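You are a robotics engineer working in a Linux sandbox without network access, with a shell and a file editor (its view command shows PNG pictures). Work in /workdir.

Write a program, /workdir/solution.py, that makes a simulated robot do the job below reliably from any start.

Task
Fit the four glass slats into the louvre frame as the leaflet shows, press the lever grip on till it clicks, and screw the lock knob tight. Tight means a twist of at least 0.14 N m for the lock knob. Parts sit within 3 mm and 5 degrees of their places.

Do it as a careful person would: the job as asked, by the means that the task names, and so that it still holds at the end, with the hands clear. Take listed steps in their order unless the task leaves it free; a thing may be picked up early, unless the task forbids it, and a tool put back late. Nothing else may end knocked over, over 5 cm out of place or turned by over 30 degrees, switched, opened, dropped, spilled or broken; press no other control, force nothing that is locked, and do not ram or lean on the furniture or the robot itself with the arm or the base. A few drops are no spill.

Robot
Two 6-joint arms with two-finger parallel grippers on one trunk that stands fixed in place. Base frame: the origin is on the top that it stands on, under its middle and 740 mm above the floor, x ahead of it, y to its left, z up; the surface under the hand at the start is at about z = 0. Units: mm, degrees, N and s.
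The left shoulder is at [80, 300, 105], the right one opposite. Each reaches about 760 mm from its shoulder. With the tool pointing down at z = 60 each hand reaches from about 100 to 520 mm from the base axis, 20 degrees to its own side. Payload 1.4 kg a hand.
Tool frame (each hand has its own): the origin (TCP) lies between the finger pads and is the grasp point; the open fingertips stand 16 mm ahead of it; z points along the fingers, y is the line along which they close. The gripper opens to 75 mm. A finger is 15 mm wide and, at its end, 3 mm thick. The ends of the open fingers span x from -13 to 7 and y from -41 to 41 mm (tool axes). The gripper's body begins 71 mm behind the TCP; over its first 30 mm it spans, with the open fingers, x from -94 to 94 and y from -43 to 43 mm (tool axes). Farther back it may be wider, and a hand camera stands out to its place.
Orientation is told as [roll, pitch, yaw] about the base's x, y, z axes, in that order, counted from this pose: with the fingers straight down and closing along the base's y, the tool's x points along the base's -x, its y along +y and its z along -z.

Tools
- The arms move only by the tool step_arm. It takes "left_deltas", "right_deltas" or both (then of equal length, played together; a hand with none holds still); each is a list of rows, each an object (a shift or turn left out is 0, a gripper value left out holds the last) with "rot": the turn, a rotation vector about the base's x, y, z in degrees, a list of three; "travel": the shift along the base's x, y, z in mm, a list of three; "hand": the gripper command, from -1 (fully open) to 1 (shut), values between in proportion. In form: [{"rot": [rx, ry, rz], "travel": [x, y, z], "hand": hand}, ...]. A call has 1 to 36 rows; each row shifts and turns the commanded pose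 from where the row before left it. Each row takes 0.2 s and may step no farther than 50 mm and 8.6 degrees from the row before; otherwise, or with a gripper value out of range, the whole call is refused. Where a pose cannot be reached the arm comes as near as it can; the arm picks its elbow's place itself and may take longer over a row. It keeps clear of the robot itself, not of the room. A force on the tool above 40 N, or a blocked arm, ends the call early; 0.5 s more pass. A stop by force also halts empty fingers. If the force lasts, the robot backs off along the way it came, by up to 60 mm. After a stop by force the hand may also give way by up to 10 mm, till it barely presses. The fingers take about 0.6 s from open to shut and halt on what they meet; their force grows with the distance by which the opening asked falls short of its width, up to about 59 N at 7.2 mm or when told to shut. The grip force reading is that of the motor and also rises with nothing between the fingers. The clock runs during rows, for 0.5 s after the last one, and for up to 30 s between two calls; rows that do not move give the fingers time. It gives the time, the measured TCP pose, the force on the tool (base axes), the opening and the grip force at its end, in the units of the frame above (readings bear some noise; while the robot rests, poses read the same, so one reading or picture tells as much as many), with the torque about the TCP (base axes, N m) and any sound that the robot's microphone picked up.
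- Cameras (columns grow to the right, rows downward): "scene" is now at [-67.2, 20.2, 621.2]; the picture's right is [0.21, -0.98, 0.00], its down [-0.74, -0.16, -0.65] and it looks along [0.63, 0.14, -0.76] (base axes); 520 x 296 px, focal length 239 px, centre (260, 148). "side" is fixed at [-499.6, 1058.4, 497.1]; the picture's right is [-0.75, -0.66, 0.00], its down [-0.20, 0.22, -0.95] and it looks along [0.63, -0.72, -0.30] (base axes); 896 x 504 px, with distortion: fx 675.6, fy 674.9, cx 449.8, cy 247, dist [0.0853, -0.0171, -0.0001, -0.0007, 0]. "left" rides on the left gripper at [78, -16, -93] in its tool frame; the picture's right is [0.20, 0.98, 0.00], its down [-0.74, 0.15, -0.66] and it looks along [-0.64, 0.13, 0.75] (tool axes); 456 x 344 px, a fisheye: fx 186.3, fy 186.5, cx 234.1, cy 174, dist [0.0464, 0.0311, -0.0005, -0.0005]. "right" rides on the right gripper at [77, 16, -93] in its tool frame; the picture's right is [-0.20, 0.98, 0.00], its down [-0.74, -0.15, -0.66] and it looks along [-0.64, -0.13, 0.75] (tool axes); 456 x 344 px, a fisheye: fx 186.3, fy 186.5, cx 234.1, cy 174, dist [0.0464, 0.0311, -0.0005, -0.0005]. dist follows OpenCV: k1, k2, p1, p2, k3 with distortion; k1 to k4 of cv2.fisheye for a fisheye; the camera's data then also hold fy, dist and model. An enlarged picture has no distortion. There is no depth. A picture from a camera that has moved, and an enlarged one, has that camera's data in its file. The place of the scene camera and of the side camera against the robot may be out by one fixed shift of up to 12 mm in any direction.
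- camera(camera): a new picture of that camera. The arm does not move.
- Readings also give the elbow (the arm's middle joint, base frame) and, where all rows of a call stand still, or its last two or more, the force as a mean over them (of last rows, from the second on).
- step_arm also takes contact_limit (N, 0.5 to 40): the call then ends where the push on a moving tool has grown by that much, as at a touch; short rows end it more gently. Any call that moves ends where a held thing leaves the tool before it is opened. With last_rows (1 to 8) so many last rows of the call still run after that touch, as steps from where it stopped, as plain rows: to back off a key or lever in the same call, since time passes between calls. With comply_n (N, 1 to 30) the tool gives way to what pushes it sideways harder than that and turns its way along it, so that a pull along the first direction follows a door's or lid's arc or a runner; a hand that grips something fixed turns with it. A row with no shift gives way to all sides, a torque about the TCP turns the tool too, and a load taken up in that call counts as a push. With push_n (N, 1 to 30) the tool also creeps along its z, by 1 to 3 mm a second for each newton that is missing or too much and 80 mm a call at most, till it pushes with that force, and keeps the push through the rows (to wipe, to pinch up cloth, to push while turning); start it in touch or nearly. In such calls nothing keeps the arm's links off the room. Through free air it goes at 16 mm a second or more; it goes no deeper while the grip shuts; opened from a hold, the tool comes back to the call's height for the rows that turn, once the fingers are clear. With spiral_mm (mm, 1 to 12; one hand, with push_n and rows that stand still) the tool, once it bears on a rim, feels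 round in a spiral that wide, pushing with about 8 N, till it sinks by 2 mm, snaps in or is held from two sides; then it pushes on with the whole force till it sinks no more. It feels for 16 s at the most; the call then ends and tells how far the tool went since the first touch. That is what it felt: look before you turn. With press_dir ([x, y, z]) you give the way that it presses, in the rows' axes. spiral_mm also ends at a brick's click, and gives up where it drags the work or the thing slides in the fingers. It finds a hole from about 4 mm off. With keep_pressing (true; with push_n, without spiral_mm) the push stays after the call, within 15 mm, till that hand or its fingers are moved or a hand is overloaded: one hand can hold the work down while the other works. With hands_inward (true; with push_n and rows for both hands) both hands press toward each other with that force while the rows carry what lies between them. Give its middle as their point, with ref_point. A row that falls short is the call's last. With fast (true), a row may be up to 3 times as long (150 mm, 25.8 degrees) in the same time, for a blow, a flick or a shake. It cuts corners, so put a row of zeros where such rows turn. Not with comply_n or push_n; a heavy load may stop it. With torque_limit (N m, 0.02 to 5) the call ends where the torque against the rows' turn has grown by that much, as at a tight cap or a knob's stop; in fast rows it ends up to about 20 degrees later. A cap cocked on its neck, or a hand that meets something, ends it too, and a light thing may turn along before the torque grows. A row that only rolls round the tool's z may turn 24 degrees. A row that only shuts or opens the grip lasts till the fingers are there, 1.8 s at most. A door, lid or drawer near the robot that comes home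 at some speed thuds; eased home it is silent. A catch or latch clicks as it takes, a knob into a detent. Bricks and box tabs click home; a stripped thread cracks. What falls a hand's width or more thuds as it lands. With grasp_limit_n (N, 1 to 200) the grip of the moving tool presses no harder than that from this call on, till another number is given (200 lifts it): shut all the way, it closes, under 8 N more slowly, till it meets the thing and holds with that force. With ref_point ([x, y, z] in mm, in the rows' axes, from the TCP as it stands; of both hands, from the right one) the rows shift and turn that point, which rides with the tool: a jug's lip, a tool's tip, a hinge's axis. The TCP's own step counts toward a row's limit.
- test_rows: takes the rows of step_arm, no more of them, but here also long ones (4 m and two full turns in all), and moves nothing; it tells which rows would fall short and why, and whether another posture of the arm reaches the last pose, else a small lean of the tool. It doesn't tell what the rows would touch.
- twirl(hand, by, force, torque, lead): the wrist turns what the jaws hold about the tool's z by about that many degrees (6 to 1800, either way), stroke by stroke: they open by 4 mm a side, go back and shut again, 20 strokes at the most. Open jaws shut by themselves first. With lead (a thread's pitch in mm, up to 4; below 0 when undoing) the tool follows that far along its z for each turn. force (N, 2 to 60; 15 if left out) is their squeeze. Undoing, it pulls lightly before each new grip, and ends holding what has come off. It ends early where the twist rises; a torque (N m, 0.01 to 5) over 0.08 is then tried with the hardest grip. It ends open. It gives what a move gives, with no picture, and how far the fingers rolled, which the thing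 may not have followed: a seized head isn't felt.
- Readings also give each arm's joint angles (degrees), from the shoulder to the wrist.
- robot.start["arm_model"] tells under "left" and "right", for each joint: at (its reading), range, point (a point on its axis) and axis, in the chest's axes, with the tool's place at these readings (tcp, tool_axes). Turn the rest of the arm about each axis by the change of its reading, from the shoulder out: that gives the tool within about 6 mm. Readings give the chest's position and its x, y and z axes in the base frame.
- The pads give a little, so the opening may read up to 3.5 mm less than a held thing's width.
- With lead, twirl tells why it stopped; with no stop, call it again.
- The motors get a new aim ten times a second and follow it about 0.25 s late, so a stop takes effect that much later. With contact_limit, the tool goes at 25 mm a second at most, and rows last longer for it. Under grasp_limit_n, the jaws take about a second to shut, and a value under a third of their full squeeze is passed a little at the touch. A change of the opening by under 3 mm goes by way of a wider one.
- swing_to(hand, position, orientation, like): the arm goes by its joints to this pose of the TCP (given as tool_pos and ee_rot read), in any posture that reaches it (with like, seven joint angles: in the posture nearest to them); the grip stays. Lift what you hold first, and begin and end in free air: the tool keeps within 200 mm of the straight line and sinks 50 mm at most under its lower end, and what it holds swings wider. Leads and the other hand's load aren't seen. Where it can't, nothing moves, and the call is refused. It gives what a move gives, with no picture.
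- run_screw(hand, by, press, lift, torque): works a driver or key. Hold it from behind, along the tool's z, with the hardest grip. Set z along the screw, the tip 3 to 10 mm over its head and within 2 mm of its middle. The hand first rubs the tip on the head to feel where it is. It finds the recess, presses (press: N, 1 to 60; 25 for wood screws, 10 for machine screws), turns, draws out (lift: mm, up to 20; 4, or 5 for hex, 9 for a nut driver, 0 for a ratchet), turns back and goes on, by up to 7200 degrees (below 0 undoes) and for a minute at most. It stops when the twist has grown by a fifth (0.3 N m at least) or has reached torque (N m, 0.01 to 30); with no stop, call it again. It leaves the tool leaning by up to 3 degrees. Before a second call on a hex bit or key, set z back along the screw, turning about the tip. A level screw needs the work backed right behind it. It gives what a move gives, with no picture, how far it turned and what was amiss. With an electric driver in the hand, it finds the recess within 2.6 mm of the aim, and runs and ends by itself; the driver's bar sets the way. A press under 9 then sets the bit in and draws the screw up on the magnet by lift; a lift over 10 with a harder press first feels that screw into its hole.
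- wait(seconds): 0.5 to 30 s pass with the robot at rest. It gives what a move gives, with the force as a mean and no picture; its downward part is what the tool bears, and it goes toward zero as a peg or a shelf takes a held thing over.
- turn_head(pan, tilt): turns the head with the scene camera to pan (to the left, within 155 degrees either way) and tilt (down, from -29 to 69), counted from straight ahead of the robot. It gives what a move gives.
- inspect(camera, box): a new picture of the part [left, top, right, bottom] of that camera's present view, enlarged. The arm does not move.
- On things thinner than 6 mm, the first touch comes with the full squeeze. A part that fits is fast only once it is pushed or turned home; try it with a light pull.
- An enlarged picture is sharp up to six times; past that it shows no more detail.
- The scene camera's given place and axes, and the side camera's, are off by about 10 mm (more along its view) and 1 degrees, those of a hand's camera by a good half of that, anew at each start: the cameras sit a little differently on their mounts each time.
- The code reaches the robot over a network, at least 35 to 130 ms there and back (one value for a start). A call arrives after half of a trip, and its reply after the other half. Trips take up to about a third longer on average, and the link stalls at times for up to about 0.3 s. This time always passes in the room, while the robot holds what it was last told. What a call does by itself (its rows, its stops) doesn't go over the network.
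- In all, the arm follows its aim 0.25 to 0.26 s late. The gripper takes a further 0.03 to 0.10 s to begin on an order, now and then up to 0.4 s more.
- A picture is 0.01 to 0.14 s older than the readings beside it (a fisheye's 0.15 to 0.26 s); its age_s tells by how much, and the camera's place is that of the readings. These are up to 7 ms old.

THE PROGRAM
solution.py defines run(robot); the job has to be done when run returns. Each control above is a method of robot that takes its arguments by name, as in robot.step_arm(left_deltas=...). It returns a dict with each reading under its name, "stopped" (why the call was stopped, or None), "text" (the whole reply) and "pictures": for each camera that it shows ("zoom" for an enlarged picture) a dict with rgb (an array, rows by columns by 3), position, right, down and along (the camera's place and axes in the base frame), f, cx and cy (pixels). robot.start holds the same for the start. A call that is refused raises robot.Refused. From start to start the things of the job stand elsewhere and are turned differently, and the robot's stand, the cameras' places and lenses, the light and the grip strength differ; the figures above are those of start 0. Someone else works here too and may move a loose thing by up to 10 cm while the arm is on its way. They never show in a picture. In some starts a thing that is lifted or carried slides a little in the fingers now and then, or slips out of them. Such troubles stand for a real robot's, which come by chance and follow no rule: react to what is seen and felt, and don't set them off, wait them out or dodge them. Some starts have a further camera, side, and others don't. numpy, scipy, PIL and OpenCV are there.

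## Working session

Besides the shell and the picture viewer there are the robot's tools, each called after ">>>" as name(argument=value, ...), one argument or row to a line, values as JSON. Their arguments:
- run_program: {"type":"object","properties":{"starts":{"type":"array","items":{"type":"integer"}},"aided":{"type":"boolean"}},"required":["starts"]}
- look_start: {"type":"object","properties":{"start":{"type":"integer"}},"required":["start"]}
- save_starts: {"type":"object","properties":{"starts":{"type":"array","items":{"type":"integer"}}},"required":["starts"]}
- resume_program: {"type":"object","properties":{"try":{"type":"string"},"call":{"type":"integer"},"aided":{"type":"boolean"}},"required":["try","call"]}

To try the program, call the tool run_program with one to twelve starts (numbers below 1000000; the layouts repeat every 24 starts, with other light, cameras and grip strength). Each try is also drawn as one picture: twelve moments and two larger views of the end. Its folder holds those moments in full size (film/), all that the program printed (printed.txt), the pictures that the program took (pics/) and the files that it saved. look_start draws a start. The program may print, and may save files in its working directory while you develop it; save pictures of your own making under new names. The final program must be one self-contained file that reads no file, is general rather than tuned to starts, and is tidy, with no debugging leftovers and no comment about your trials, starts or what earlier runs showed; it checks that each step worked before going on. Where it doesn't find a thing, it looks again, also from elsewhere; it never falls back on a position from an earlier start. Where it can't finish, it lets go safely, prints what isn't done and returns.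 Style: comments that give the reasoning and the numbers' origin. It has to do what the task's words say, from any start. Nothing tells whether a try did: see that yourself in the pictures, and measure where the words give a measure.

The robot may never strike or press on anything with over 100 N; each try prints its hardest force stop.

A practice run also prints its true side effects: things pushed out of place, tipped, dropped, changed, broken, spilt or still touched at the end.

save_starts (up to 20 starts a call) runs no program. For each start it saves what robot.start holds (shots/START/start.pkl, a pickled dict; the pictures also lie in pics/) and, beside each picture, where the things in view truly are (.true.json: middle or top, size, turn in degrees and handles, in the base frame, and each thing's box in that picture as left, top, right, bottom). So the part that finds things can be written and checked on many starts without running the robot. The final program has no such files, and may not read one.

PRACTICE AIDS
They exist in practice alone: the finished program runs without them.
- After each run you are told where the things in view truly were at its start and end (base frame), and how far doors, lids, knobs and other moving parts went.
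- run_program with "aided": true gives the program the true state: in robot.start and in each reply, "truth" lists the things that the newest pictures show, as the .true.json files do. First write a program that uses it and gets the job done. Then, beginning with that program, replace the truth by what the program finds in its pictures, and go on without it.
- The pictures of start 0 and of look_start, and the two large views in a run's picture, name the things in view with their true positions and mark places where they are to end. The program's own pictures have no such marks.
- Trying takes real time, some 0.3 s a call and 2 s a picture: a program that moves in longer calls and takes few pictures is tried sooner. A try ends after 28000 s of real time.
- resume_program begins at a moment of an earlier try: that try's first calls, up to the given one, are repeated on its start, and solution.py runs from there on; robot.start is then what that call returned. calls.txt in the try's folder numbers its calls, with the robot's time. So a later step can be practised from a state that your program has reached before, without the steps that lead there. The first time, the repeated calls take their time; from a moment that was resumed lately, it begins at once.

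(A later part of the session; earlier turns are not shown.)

```bash
cd /workdir && cat src/30_vision.py src/60_bench.py
```

```text
# ---------------------------------------------------------------- fitting outlines to pictures

def tint(rgb):
    """Red against green, green against purple, and (at a low weight) brightness.

    They are logarithms, so that their step across an edge is the same in any light.
    """
    r, g, b = np.moveaxis(np.log(np.asarray(rgb, np.float32) + 10), -1, 0)
    return np.stack([r - g, r + b - 2 * g, 0.4 * g], -1)


# Typical colours in the pictures. What isn't listed mirrors its surroundings or is unknown.
TINTS = {name: tint(rgb) for name, rgb in {
    "red": (110, 48, 32), "board": (195, 155, 92), "table": (165, 110, 66),
    "glass": (100, 160, 115), "black": (52, 51, 50), "finger": (62, 55, 48)}.items()}
NEUTRAL = tint((170, 145, 110))


class View:
    """One picture with its lens. `at` is the camera's pose in the axes that a fit works in."""

    def __init__(self, picture):
        self.rgb = np.asarray(picture["rgb"], np.float32)
        self.size = np.array(self.rgb.shape[1::-1])
        self.f = np.array([picture["f"], picture.get("fy", picture["f"])])
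        self.centre = np.array([picture["cx"], picture["cy"]]) - 0.5  # as an array index
        self.fisheye = np.r_[1, picture["dist"]] if picture.get("model") == "fisheye" else None
        axes = np.c_[picture["right"], picture["down"], picture["along"]]
        self.told = pose(Rotation.from_matrix(axes).as_matrix(), picture["position"])
        self.at = np.eye(4)

    def shrink(self, width):
        """Make a square picture coarser, which also takes out its grain."""
        scale = width / self.size[0]
        self.rgb = cv2.resize(self.rgb, (width, width), interpolation=cv2.INTER_AREA)
        self.size, self.f, self.centre = np.array([width, width]), self.f * scale, (self.centre + 0.5) * scale - 0.5
        return self

    def bend(self, theta):
        return theta * np.polyval(self.fisheye[::-1], theta * theta)

    def project(self, points):
        """Pixels of points that are given in the camera's axes."""
        if self.fisheye is None:
            return points[..., :2] / np.maximum(points[..., 2:], 1e-3) * self.f + self.centre
        theta = np.arctan2(norm(points[..., :2], axis=-1), points[..., 2])
        return unit(points[..., :2]) * self.bend(theta)[..., None] * self.f + self.centre

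    def rays(self, pixels):
        flat = (pixels - self.centre) / self.f
        radius = norm(flat, axis=-1, keepdims=True)
        if self.fisheye is None:
            theta = np.arctan(radius)
        else:
            table = np.linspace(0, 1.6, 400)
            theta = np.interp(radius, self.bend(table), table)
        return np.concatenate([unit(flat) * np.sin(theta), np.cos(theta)], -1)

    def shows(self, pixels, border=2):
        inside = ((pixels >= border) & (pixels <= self.size - 1 - border)).all(-1)
        if self.fisheye is not None:  # its round picture ends 65 degrees off the axis
            rim = self.bend(np.radians(64.5)) * self.f[0]
            inside &= norm(pixels - self.centre, axis=-1) < rim - border
        return inside

    def pixels(self, points):
        return self.project(apply(inv(self.at), points))

    def profiles(self, pixels, normals, offsets):
        """Colours along each normal, as a mean of three neighbouring lines."""
        grid = pixels[:, None] + offsets[:, None] * normals[:, None]
        beside = (normals[:, ::-1] * [1, -1])[:, None]
        lines = [cv2.remap(self.rgb, (grid + k * beside).astype(np.float32), None, cv2.INTER_CUBIC,
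                           borderMode=cv2.BORDER_REPLICATE) for k in (-1, 0, 1)]
        return np.clip(np.mean(lines, 0), 0, 255), self.shows(grid)


class Outline:
    """Points on the visible outline of a body at pose T, with the colour step to expect at each."""

    def __init__(self, view, body, T, others, spacing):
        self.view = view
        to_camera = inv(view.at) @ T
        eye = inv(to_camera)[:3, 3]
        points, along, owner = [], [], []
        for index, solid in enumerate(body):
            for a, b in solid.silhouette(eye):
                sweep = np.radians(angle(a - eye, b - eye))
                count = int(sweep * view.f[0] / spacing + 0.7)
                part = (np.arange(count) + 0.5) / max(count, 1)  # even steps in the picture
                near, far = np.sin(part * sweep) * norm(a - eye), np.sin((1 - part) * sweep) * norm(b - eye)
                points += list(a + (near / (near + far))[:, None] * (b - a))
                along += [unit(b - a)] * count
                owner += [index] * count
        points, along = np.reshape(points, (-1, 3)), np.reshape(along, (-1, 3))
        pixels = view.project(apply(to_camera, points))
        keep = view.shows(pixels, 3)
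        points, along, pixels, owner = points[keep], along[keep], pixels[keep], np.array(owner, int)[keep]
        normals = unit(view.project(apply(to_camera, points + 0.1 * along)) - pixels)[:, ::-1] * [1, -1]

        # What lies just to either side tells whether a point is hidden, and what it stands against.
        solids = body + moved(others, inv(T))
        names = np.array([solid.material for solid in solids] + ["room"])
        ahead, behind = (first_hit(solids, eye, view.rays(pixels + k * normals) @ to_camera[:3, :3])[0]
                         for k in (0.7, -0.7))
        normals[ahead == owner] *= -1
        inner, outer = names[owner], names[np.where(ahead == owner, behind, ahead)]
        keep = ((ahead == owner) != (behind == owner)) & (inner != outer)
        keep &= (outer != "vague") | ((inner != "board") & (inner != "metal"))
        keep &= first_hit(solids, eye, unit(points - eye))[1] > norm(points - eye, axis=1) - 1
        keep &= ~((inner == "black") & (outer == "finger"))
        self.points, self.pixels, self.normals = points[keep], pixels[keep], normals[keep]
        self.steps = np.reshape([self.colour_step(a, b) for a, b in zip(inner[keep], outer[keep])], (-1, 3))

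        # How many pixels each point goes along its normal for each step of nudge().
        self.slopes = np.stack([((view.project(apply(nudge(to_camera, step), self.points)) - self.pixels)
                                 * self.normals).sum(1) / 0.01 for step in 0.01 * np.eye(6)], 1)

    @staticmethod
    def colour_step(inner, outer):
        """The direction of the step in tint from outer to inner; zero where any step will do."""
        if inner in ("brass", "brass face", "hole"):
            return np.zeros(3)
        if inner in ("metal", "finger") and outer in ("board", "table", "room"):
            return np.zeros(3)
        return unit(TINTS.get(inner, NEUTRAL) - TINTS.get(outer, NEUTRAL))

    def likeness(self, inner, outer):
        """0 to 1: how much a pair of colours looks like the edge that is expected."""
        step = tint(inner) - tint(outer)
        size = np.where(self.steps.any(1)[:, None], (step * self.steps[:, None]).sum(-1), 0.6 * norm(step, axis=-1))
        return np.tanh(np.maximum(size - 0.03, 0) / 0.25)  # 0.03 is the pictures' grain

    def likeness_along(self, reach):
        colours, shown = self.view.profiles(self.pixels, self.normals, np.arange(-reach - 1.0, reach + 2))
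        return np.where(shown[:, 1:-1], self.likeness(colours[:, :-2], colours[:, 2:]), 0.1)

    def nearest_edges(self, reach):
        """Each point's offset to the sharpest fitting edge close by, and its likeness."""
        offsets = np.arange(-reach - 2, reach + 2.1, 0.5)
        colours, _ = self.view.profiles(self.pixels, self.normals, offsets)
        slope = norm(colours[:, 4:-2] - colours[:, 2:-4], axis=-1)
        before, here, after = slope[:, :-2], slope[:, 1:-1], slope[:, 2:]
        likeness = self.likeness(colours[:, 1:-7], colours[:, 7:-1]) * ((here >= before) & (here > after))
        places = offsets[4:-4] + 0.25 * (before - after) / np.minimum(before - 2 * here + after, -1e-3)
        best = (likeness * np.sqrt(here) * np.exp(-0.5 * (offsets[4:-4] / reach) ** 2)).argmax(1)
        rows = np.arange(len(best))
        return np.clip(places[rows, best], -reach - 1, reach + 1), likeness[rows, best]


class Fit:
    """The pose T of a body at which its outline lies on the edges in the views.

    guess and its covariance prior (see spread) are what is known beforehand; others are solids that may
    hide it or lie behind it. support is the share of the outline that found its edge,
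    and doubt the covariance that remains.
    """

    def __init__(self, views, body, guess, prior, others=(), spacing=4, start=None):
        self.views, self.body, self.guess, self.known = views, body, guess, np.linalg.inv(prior)
        self.others, self.spacing = list(others), spacing
        self.T = guess if start is None else start
        self.support, self.count, self.doubt = 0.0, 0, prior
        for scale in (1.0, 0.3):
            self.search(prior * scale ** 2)
        for reach in (3, 2, 2):
            self.polish(reach)

    def outlines(self, spacing):
        found = [Outline(view, self.body, self.T, self.others, spacing) for view in self.views]
        return [outline for outline in found if len(outline.points) > 3]

    def search(self, cover):
        """Try many poses at once, in ever narrower clouds round the best ones."""
        outlines = self.outlines(1.5 * self.spacing)
        if not outlines:
            return
        slopes = np.vstack([o.slopes for o in outlines]).astype(np.float32)
        reach = int(np.clip(3.5 * np.percentile(((slopes @ cover) * slopes).sum(1), 80) ** 0.5, 4, 90))
        likeness = np.vstack([o.likeness_along(reach) for o in outlines])
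        starts = np.arange(len(slopes)) * likeness.shape[1]
        so_far = step_between(self.guess, self.T)
        random = np.random.default_rng(0)
        middle = np.zeros(6)
        for _ in range(12):
            blur = 0.3 * np.sqrt(np.median(((slopes @ cover) * slopes).sum(1))) + 0.5
            soft = gaussian_filter1d(likeness, blur, axis=1, mode="nearest") * max(blur, 1.0)
            steps = random.multivariate_normal(middle, cover, 700, check_valid="ignore")
            places = np.clip(steps.astype(np.float32) @ slopes.T + (reach + 0.5), 0, 2 * reach).astype(int)
            surprise = (((steps + so_far) @ self.known) * (steps + so_far)).sum(1)
            score = soft.ravel()[places + starts].mean(1) - 0.002 * surprise
            best = steps[score.argsort()[-40:]]
            cover = 0.25 * cover + 0.75 * (best - middle).T @ (best - middle) / len(best)
            middle = best.mean(0)
        self.T = nudge(self.T, middle)

    def polish(self, reach):
        """Least squares on the nearest edges, with little weight on those that disagree."""
        outlines = self.outlines(self.spacing)
        if not outlines:
            return
        slopes = np.vstack([o.slopes for o in outlines])
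        offsets, likeness = np.hstack([o.nearest_edges(reach) for o in outlines])
        so_far, step = step_between(self.guess, self.T), np.zeros(6)
        for _ in range(8):
            # Neighbouring points err alike, so each counts as if it were a whole pixel out.
            weight = likeness / (1 + ((offsets - slopes @ step) / (0.3 * reach)) ** 2)
            knowledge = (slopes.T * weight) @ slopes + self.known
            step = np.linalg.solve(knowledge, (slopes.T * weight) @ offsets - self.known @ so_far)
        self.T = nudge(self.T, step)
        agree = (abs(offsets - slopes @ step) < 1.2) & (likeness > 0.15)
        self.support, self.count = agree.mean(), agree.sum()
        self.doubt = np.linalg.inv(knowledge)


def locate(view, body, prior, others, carried=()):
    """The camera's pose against a body that stands still, and the fit that gave it.

    view.at is the guess. carried are solids that move with the camera.
    """
    guess = camera = view.at
    carried, view.at = moved(carried, inv(guess)), np.eye(4)
    for _ in range(3):  # a long step changes what hides what, so the fit is then repeated
        fit = Fit([view], moved(body, inv(camera)), inv(guess) @ camera, prior,
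                  moved(others, inv(camera)) + carried, start=np.eye(4))
        camera = camera @ inv(fit.T)
        if norm(fit.T[:3, 3]) < 2.5 and norm(rotvec(fit.T[:3, :3])) < 0.7:
            break
    view.at = camera
    return camera, fit


def frame_guesses(view):
    """Likely poses of the frame in base axes, from the pattern of colours of frame, board and slats."""
    samples = [((x, y, 65), "red") for x in (-113, 113) for y in range(-180, 181, 45)]
    samples += [((x, y, 65), "red") for x in (-60, 0, 60) for y in (-188, 188)]
    samples += [((x, y, 85), "glass") for x in range(-75, 76, 25) for y in RACK]
    samples += [((x, 265, 12), "board") for x in range(-120, 161, 40)]
    samples += [((0, y, 12), "board") for y in (-90, -30, 30, 90)]
    samples += [((x, y, 0), "table") for x in (-120, 0, 120) for y in (350, -490)]
    samples += [((x, y, 0), "table") for x in (-200, 220) for y in (-360, -270, -90, 90, 270)]
    points, expected = np.array([p for p, _ in samples], float), np.array([TINTS[name] for _, name in samples])
    seen = cv2.GaussianBlur(tint(view.rgb), (0, 0), view.f[0] / 150)
    places = np.mgrid[120:700:15, -500:501:15, 0:1].reshape(3, -1).T
    found = []
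    for yaw in range(0, 360, 10):
        pixels = view.pixels(places[:, None] + points @ rot(Z * yaw).T)
        columns, rows = np.clip(pixels.round().astype(int), 0, view.size - 1).T
        off = seen[rows.T, columns.T] - expected
        off -= np.clip(off.mean(1, keepdims=True), -0.15, 0.15)  # the camera's colour cast
        misfit = np.where(view.shows(pixels), np.minimum(norm(off, axis=-1), 0.6), 0.5).mean(1)
        found.append((misfit.min(), pose(rot(Z * yaw), places[misfit.argmin()])))
    return [T for _, T in sorted(found, key=lambda entry: entry[0])[:4]]


# ---------------------------------------------------------------- the bench

class Bench:
    """Both arms, and what is known to stand where."""

    def __init__(self, robot):
        self.robot = robot
        self.arms = [Arm(robot, side) for side in ("left", "right")]
        self.racked = {y: shift([0, y, BOARD_TOP + SLAT_HALF[2]]) for y in RACK}
        self.fitted = {}  # slot or part: its solids in the frame
        self.loose = {}  # part: the pose at which it was last seen
        self.busy = None  # the arm that is out of its parking place

    def things(self, but=None):
        """Everything but the frame itself and one part or slat (named by the y of its groove or slot)."""
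        solids = [SLAT[0].moved(T) for y, T in self.racked.items() if y != but]
        solids += [solid for name, body in self.fitted.items() if name != but for solid in body]
        solids += [solid for part, T in self.loose.items() if part != but for solid in moved(part.body, T)]
        return FITTINGS + [TABLE] + solids

    def obstacles(self, but=None):
        shoulders = [lathe("vague", [(55, 0), (55, 160)], apply(arm.base, arm.chain.points[0]), 8) for arm in self.arms]
        return FRAME + [GROUND, LEAFLET] + shoulders + self.things(but)

    def scenery(self, arm, but=None):
        return FRAME + self.things(but) + arm.hand()

    @staticmethod
    def parking(arm):
        """Folded, 200 mm over the table and turned away to its own side."""
        return np.array([-60.0, -20, 102, 78, 90, 0])

    def begin(self):
        for arm in self.arms:
            # A hand may start low among the parts. Straight up it gets only with some lean.
            wrist = apply(arm.goal, [-44, 0, 0]) - arm.chain.points[0]
            outward = turn(20 * unit(np.cross(wrist, Z)), arm.goal[:3, 3])
            arm.move(shift(Z * max(195 - arm.goal[2, 3], 0)) @ outward @ arm.goal)
            arm.travel(self.parking(arm), [GROUND.moved(shift(Z * 140))])
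        base = self.find_frame()
        for arm in self.arms:
            arm.base = base

    def find_frame(self):
        """The base in frame axes, to about 20 mm, from the head camera."""
        body = FRAME + [SLAT[0].moved(T) for T in self.racked.values()]
        for pan, tilt in ((12, 52), (-15, 52), (40, 52), (0, 40), (-40, 52)):
            self.robot.turn_head(pan=pan, tilt=tilt)
            view = View(self.robot.camera(camera="scene")["pictures"]["scene"])
            view.at = view.told
            for guess in frame_guesses(view):
                for prior in (spread(14, (1, 1, 4)), spread(5, 1)):
                    fit = Fit([view], body, guess, prior, moved(FITTINGS + [TABLE], guess), 3)
                    guess = fit.T
                log("frame", guess[:3, 3], fit.support)  # DBG
                if fit.support > 0.7 and fit.count > 100:
                    return inv(pose(rot(Z * rotvec(guess[:3, :3])[2]), guess[:3, 3] * [1, 1, 0]))
        raise Trouble("the louvre frame is not in sight")

    def park(self):
        if self.busy:
            self.busy.travel(self.parking(self.busy), self.obstacles())
            self.busy = None

    def ready(self, arm):
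        if self.busy is not arm:
            self.park()
            self.busy = arm
        if not arm.calibrated:
            self.calibrate(arm)

    def calibrate(self, arm):
        """Measure the camera's mount, then the joints' offsets from several views of the frame."""
        arm.find_mount()
        heading, seen = arm.facing([0, -50, 0]), 0
        for swing, shoulder, bend, tilt, roll in ((0, -10, 75, 90, 0), (-10, 5, 70, 105, 25), (10, -15, 80, 78, -20),
                                                  (-15, 0, 60, 90, 0), (15, 10, 70, 90, 15), (0, -20, 60, 90, -30)):
            arm.travel(np.array([heading + swing, shoulder, 82 - shoulder, bend, tilt, roll]), self.obstacles())
            seen += arm.look(self.things()) is not None
            if seen == 3:
                arm.calibrated = True
                return
        raise Trouble(f"the {arm.side} camera does not recognise the frame")

    def look(self, arm, held=(), but=None):
        """A picture that tells the arm anew where it is. held: solids in tool axes."""
        others = self.things(but) + moved(held, arm.tool)
        return arm.look(others) or arm.look(others) or arm.picture()
```

```bash
cd /workdir && cat src/70_slats.py src/80_finding.py
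```

```text
# ---------------------------------------------------------------- slats

SLAT_OPENING = 28  # leaves 11 mm to the slat and 13 mm to its neighbours in the rack
LOWER_CORNERS = np.array([[-1, 0, -1], [1, 0, -1]]) * SLAT_HALF
ENTRY = CHANNEL_TOP - CHANNEL_FLOOR  # how far a slat goes down in its channels


def raised(T, mm):
    return shift(Z * mm) @ T


def seat_of(slot):
    return shift([0, slot, CHANNEL_FLOOR + SLAT_HALF[2]])


def over_edge(grasp):
    """How far the tool has to rise from a grasp till its tips are 12 mm over the slat."""
    return SLAT_HALF[2] - grasp[2, 3] + 16 + 12


def plan_slat(bench, places):
    """The arm and the grasp (the tool in the slat's axes) that serve all these places of a slat.

    Best is a deep grasp over the centre of gravity; for far places the tool has to lean more
    and take hold nearer to the end.
    """
    choices = sorted(itertools.product(range(-60, 1, 15), range(10, 61, 10), (18, 12, 6), (0, 180)),
                     key=lambda c: -c[0] + 0.7 * abs(c[1] - 20) - 1.5 * c[2])
    grasps = np.array([turn(Z * yaw) @ tool_pose([x, 0, SLAT_HALF[2] - depth], lean)
                       for x, lean, depth, yaw in choices])
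    spare = {arm: np.min([arm.spare(place @ grasps) for place in places], 0) for arm in bench.arms}
    for index, grasp in enumerate(grasps):
        arm = max(bench.arms, key=lambda arm: spare[arm][index])
        if spare[arm][index] < 0:
            continue
        hull = arm.hull(SLAT_OPENING)
        if (clearance(hull, grasp, SLAT).min() > 8
                and clearance(hull, np.array(places) @ grasp, FRAME + [GROUND, LEAFLET]).min() > 8):
            log("plan", arm.side, choices[index], spare[arm][index])  # DBG
            return arm, grasp
    raise Trouble("no arm reaches both the slat and its channels")


def see_slat(bench, arm, view, guess, prior, but=None):
    """The pose of a slat near the guess, or None."""
    others = bench.scenery(arm, but)
    fit = Fit([view], SLAT, guess, prior, others, 3)
    green = share_of_glass(view, fit.T, others)
    log("slat", step_between(guess, fit.T), fit.support, fit.count, green, np.sqrt(np.diag(fit.doubt)))  # DBG
    return fit.T if fit.support > 0.55 and green > 0.6 else None


def share_of_glass(view, T, others):
    """How much of what would be seen of a slat at T is green."""
    points = apply(T, np.mgrid[-0.9:0.9:13j, 0:1, -0.9:0.9:9j].reshape(3, -1).T * SLAT_HALF)
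    eye, pixels = view.at[:3, 3], view.pixels(points)
    free = view.shows(pixels) & (first_hit(others, eye, unit(points - eye))[1] > norm(points - eye, axis=1))
    columns, rows = pixels[free].round().astype(int).T
    return (tint(view.rgb[rows, columns])[:, 0] < 0.1).sum() / max(free.sum(), 5)


def see_held_slat(bench, arm, held):
    """Look at the frame and at the slat in the fingers; gives the slat's pose in tool axes."""
    if arm.width < 1:
        raise Trouble("the slat has left the fingers")
    view = bench.look(arm, moved(SLAT, held))
    # The pads keep it in their plane, but within that it may slide and swing.
    for slide, swing in ((2, 1.5), (10, 8)):
        slat = see_slat(bench, arm, view, arm.tool @ held, spread((slide, 0.4, slide), (0.5, swing, 0.4)))
        if slat is not None:
            return inv(arm.tool) @ slat
    raise Trouble("the slat is not seen in the fingers")


def take_slat(bench, groove, slot):
    """Lift the slat out of its groove; gives the arm and the slat's pose in tool axes."""
    slat, seat = bench.racked[groove], seat_of(slot)
    places = [slat, raised(slat, 46), raised(seat, ENTRY + 24), seat]
    arm, grasp = plan_slat(bench, places)
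    while not arm.calibrated:
        bench.ready(arm)
        arm, grasp = plan_slat(bench, places)
    bench.ready(arm)
    arm.open(SLAT_OPENING)
    arm.travel(raised(slat @ grasp, over_edge(grasp) + 6), bench.obstacles())
    arm.settle(raised(slat @ grasp, over_edge(grasp)), within=3)
    # It can slide along the groove and lean about its foot.
    foot = np.eye(6)
    foot[1, 3] = -np.radians(SLAT_HALF[2])
    slat = see_slat(bench, arm, bench.look(arm), slat, foot @ spread((4, 0.7, 0.5), (1.5, 0.2, 0.4)) @ foot.T, groove)
    if slat is None:
        del bench.racked[groove]
        raise Trouble("no slat stands in this groove")
    slat = shift([slat[0, 3], groove, BOARD_TOP + SLAT_HALF[2]])  # the closing fingers set it upright
    arm.settle(raised(slat @ grasp, over_edge(grasp)), within=2)
    arm.settle(slat @ grasp, within=1.5)
    arm.shut()
    log("width", arm.width, arm.reply[arm.side + "_grip_force"])  # DBG
    held = inv(arm.tool) @ slat
    del bench.racked[groove]
    arm.creep(raised(arm.goal, 40), pace=4, dwell=0)
    heights = [mm for mm in range(0, 81, 10) if arm.spare(raised(arm.goal, mm)) > 0]
    arm.move(raised(arm.goal, max(heights, default=0)))
    return arm, held


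def insert_slat(bench, arm, held, slot):
    """Line the slat up over its channels and lower it to their floor."""
    seat = seat_of(slot)
    for height in (12, 6, 6, 6, 6):
        above = raised(seat, ENTRY + height)
        arm.settle(above @ inv(held), within=0.8 if height == 6 else 3)
        held = see_held_slat(bench, arm, held)
        off = apply(arm.tool @ held, LOWER_CORNERS) - apply(above, LOWER_CORNERS)
        log("off", *off)  # DBG
        if height == 6 and abs(off[:, :2]).max() < 1.2:
            break
    for height in (ENTRY - 10, ENTRY - 28, ENTRY - 48, ENTRY - 68, -2):
        if arm.creep(raised(seat, height) @ inv(held), dwell=3)[2] > 6:
            arm.creep(raised(seat, ENTRY + 12) @ inv(held), pace=5, dwell=0)
            raise Trouble("the slat does not go down its channels")
    return held


def fit_slat(bench, slot):
    if not bench.racked:
        raise Trouble("no slat is left in the rack")
    arm, held = take_slat(bench, max(bench.racked), slot)
    unloaded, seat = arm.lead, seat_of(slot)
    held = see_held_slat(bench, arm, held)
    arm.travel(raised(seat, ENTRY + 24) @ inv(held), bench.obstacles(), moved(SLAT, held))
    held = insert_slat(bench, arm, held, slot)
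    arm.lead = unloaded
    arm.bear()
    arm.open(SLAT_OPENING)
    bench.fitted[slot] = moved(SLAT, seat)
    arm.creep(raised(arm.goal, over_edge(inv(held)) + 6), pace=5, dwell=0)
    slat = see_slat(bench, arm, bench.look(arm), seat, spread((2, 0.7, 4), (0.7, 2, 0.4)), slot)
    if slat is None or norm(slat[:3, 3] - seat[:3, 3]) > 2.5:
        raise Trouble("the slat does not sit on the floor of its channels")


# ---------------------------------------------------------------- finding grip and knob

def floor_under(point):
    on_board = BOARD_X[0] < point[0] < BOARD_X[1] and BOARD_Y[0] < point[1] < BOARD_Y[1]
    return BOARD_TOP if on_board else 0.0


def in_own_axes(T, cover):
    """A covariance of steps along and about the frame axes, as one for nudge()."""
    R = np.kron(np.eye(2), T[:3, :3])
    return R.T @ cover @ R


def stands_out(part, view, scenery, step):
    """At every step-th pixel: how much it looks like the part (about 1) and not like wood (0).

    Also gives how far off the wood is there; NaN where something else is in the way.
    """
    grid = np.mgrid[0:view.size[1]:step, 0:view.size[0]:step][::-1].transpose(1, 2, 0)
    index, distance = first_hit(scenery, view.at[:3, 3], view.rays(grid.reshape(-1, 2)) @ view.at[:3, :3].T)
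    material = np.array([solid.material for solid in scenery] + ["room"])[index].reshape(grid.shape[:2])
    colours = np.log(cv2.GaussianBlur(view.rgb, (0, 0), 0.4 * step)[::step, ::step] + 10)
    contrast = np.full_like(colours, np.nan)
    for wood in ("board", "table"):
        there = (material == wood) & view.shows(grid)
        if there.any():
            contrast[there] = colours[there] - np.median(colours[there], 0)
    r, g, b = np.moveaxis(contrast, -1, 0)
    # The grip is darker and greyer than wood, whose shadows are darker but redder.
    # Brass has far less blue than wood, or else it glares.
    likeness = (b - 2 * r) / 1.2 if part is GRIP else (g - b + np.maximum(g, 0)) / 0.6
    return np.clip(likeness, 0, 1.1), distance.reshape(grid.shape[:2]) + 0 * r


def spots_like(part, view, scenery):
    """Points where the wide picture shows a patch of about the part's colour and size, the likeliest first."""
    likeness, distance = stands_out(part, view, scenery, 2)
    count, labels, _, middles = cv2.connectedComponentsWithStats((likeness > 0.65).astype(np.uint8))
    spots = []
    for label in range(1, count):
        patch = labels == label
        far = np.median(distance[patch])
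        size = patch.sum() * (2 * far / view.f[0]) ** 2 / (4 * part.radius * part.half)
        if 0.12 < size < 5:
            ray = view.at[:3, :3] @ view.rays(2 * middles[label])
            point = view.at[:3, 3] + ray * (far + 12 / ray[2])  # its middle is about 12 mm over the wood
            spots.append((likeness[patch].mean() - 0.15 * abs(np.log(size)), point))
    return [point for _, point in sorted(spots, key=lambda spot: -spot[0])[:3]]


def resting_guesses(part, view, scenery, near):
    """Poses at rest whose shadow picture covers the part's patch in a close-up, the best first."""
    step = 2
    likeness = np.nan_to_num(stands_out(part, view, scenery, step)[0] - 0.58).astype(np.float32)
    eye, guesses = view.at[:3, 3], []
    for tilt, floor in itertools.product(part.tilts, (0.0, BOARD_TOP)):
        for heading in range(0, 360, 10) if tilt % 180 else (0,):
            R = rot(Z * heading) @ rot(Y * tilt)
            drop = floor + part.height(R) - eye[2]
            T = pose(R, eye + (near - eye) * drop / (near - eye)[2])
            outlines = [view.pixels(apply(T, corners)) / step for corners in part.corners]
            corner = np.vstack(outlines).min(0).round() - 1
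            size = np.minimum(np.vstack(outlines).max(0) - corner + 3, len(likeness)).astype(int)
            shadow = np.zeros(size[::-1], np.float32)
            for outline in outlines:
                cv2.fillConvexPoly(shadow, cv2.convexHull(((outline - corner) * 16).astype(np.int32)), 1, shift=4)
            _, cover, _, place = cv2.minMaxLoc(cv2.matchTemplate(likeness, shadow, cv2.TM_CCORR))
            ray = view.at[:3, :3] @ view.rays(view.pixels(T[:3, 3]) + step * (place - corner))
            T = pose(R, eye + ray * drop / ray[2])
            if cover > 0.12 * shadow.sum() and floor_under(T[:3, 3]) == floor:
                guesses.append((cover, (tilt, floor), T))
    guesses.sort(key=lambda guess: -guess[0])
    distinct = []
    for cover, kind, T in guesses:
        if cover > 0.7 * guesses[0][0] and all(k != kind or angle(T[:3, 2], U[:3, 2]) > 120 for k, U in distinct):
            distinct.append((kind, T))
    return [T for _, T in distinct]


def see_resting(part, view, scenery, near):
    """The part's pose from a close-up, or None."""
    fits = []
    for guess in resting_guesses(part, view, scenery, near):
        # Standing it is plumb. Lying it has any heading, and it may lean on the board's edge.
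        turns = (0.5, 0.5, 0.1) if abs(guess[2, 2]) > 0.99 else (6, 6, 6) if part is KNOB else (2, 2, 5)
        prior = in_own_axes(guess, spread((1.5, 1.5, 0.4), turns))
        fits.append(Fit([view], part.looks, guess, prior, scenery, 3))
        log("rest", part.name, guess[:3, 3], guess[:3, 2], "->", fits[-1].T[:3, 3], fits[-1].T[:3, 2], fits[-1].support, fits[-1].count)  # DBG
    fits = [fit for fit in fits if fit.support > 0.62 and fit.count > 25]
    if not fits:
        return None
    T = max(fits, key=lambda fit: fit.count * (3 - 2 / fit.support)).T  # a miss weighs as two matches
    tilt = angle(T[:3, 2], Z)
    if not 10 < tilt < 170:
        return pose(rot(Y * 180 * (tilt > 90)), T[:3, 3])
    return pose(rot(Z * np.degrees(np.arctan2(T[1, 2], T[0, 2]))) @ rot(Y * tilt), T[:3, 3])


def look_for(bench, arm, part, view):
    """Update the part's pose: from a close-up where it was last seen, or else where the wide view suggests."""
    scenery = bench.scenery(arm, part)
    last = [bench.loose.pop(part)[:3, 3]] if part in bench.loose else []
    for point in last + spots_like(part, view, scenery):
        T = see_resting(part, arm.close_up(point, 42), scenery, point)
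        if T is not None:
            log("seen", part.name, T[:3, 3], angle(T[:3, 2], Z), true_of(part.name))  # DBG
            bench.loose[part] = T
            return True
    return False


def survey(bench, wanted):
    """Look over the bench till that part is found: first beside the frame, where such parts are laid out."""
    stations = [(-20, 380, -10), (-20, 250, -32), (20, 290, 12), (-120, 450, -25), (0, 100, -15), (-200, 420, -32),
                (0, -80, -15), (-170, 0, -32), (0, -280, -15), (-170, -280, -32), (0, -450, -15)]
    for x, y, shoulder in stations:
        arm = min(bench.arms, key=lambda arm: norm(apply(arm.base, arm.chain.points[0]) - [x, y, 0]))
        bench.ready(arm)
        arm.open(75)
        # The forearm is kept level, so the fingers stay 170 mm or more over the table.
        arm.travel(np.array([arm.facing([x, y, 0]), shoulder, 82 - shoulder, 80, 90, 0]), bench.obstacles())
        view = bench.look(arm)
        for part in (GRIP, KNOB):
            if part not in bench.fitted and part not in bench.loose:
                look_for(bench, arm, part, view)
        # The other part may be in the hand's way, so it is sought too, but only close by.
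        other = KNOB if wanted is GRIP else GRIP
        if wanted in bench.loose and (other in {**bench.loose, **bench.fitted} or (x, y, shoulder) in stations[2:]):
            return
    raise Trouble(f"the {wanted.name} is not in sight")
```

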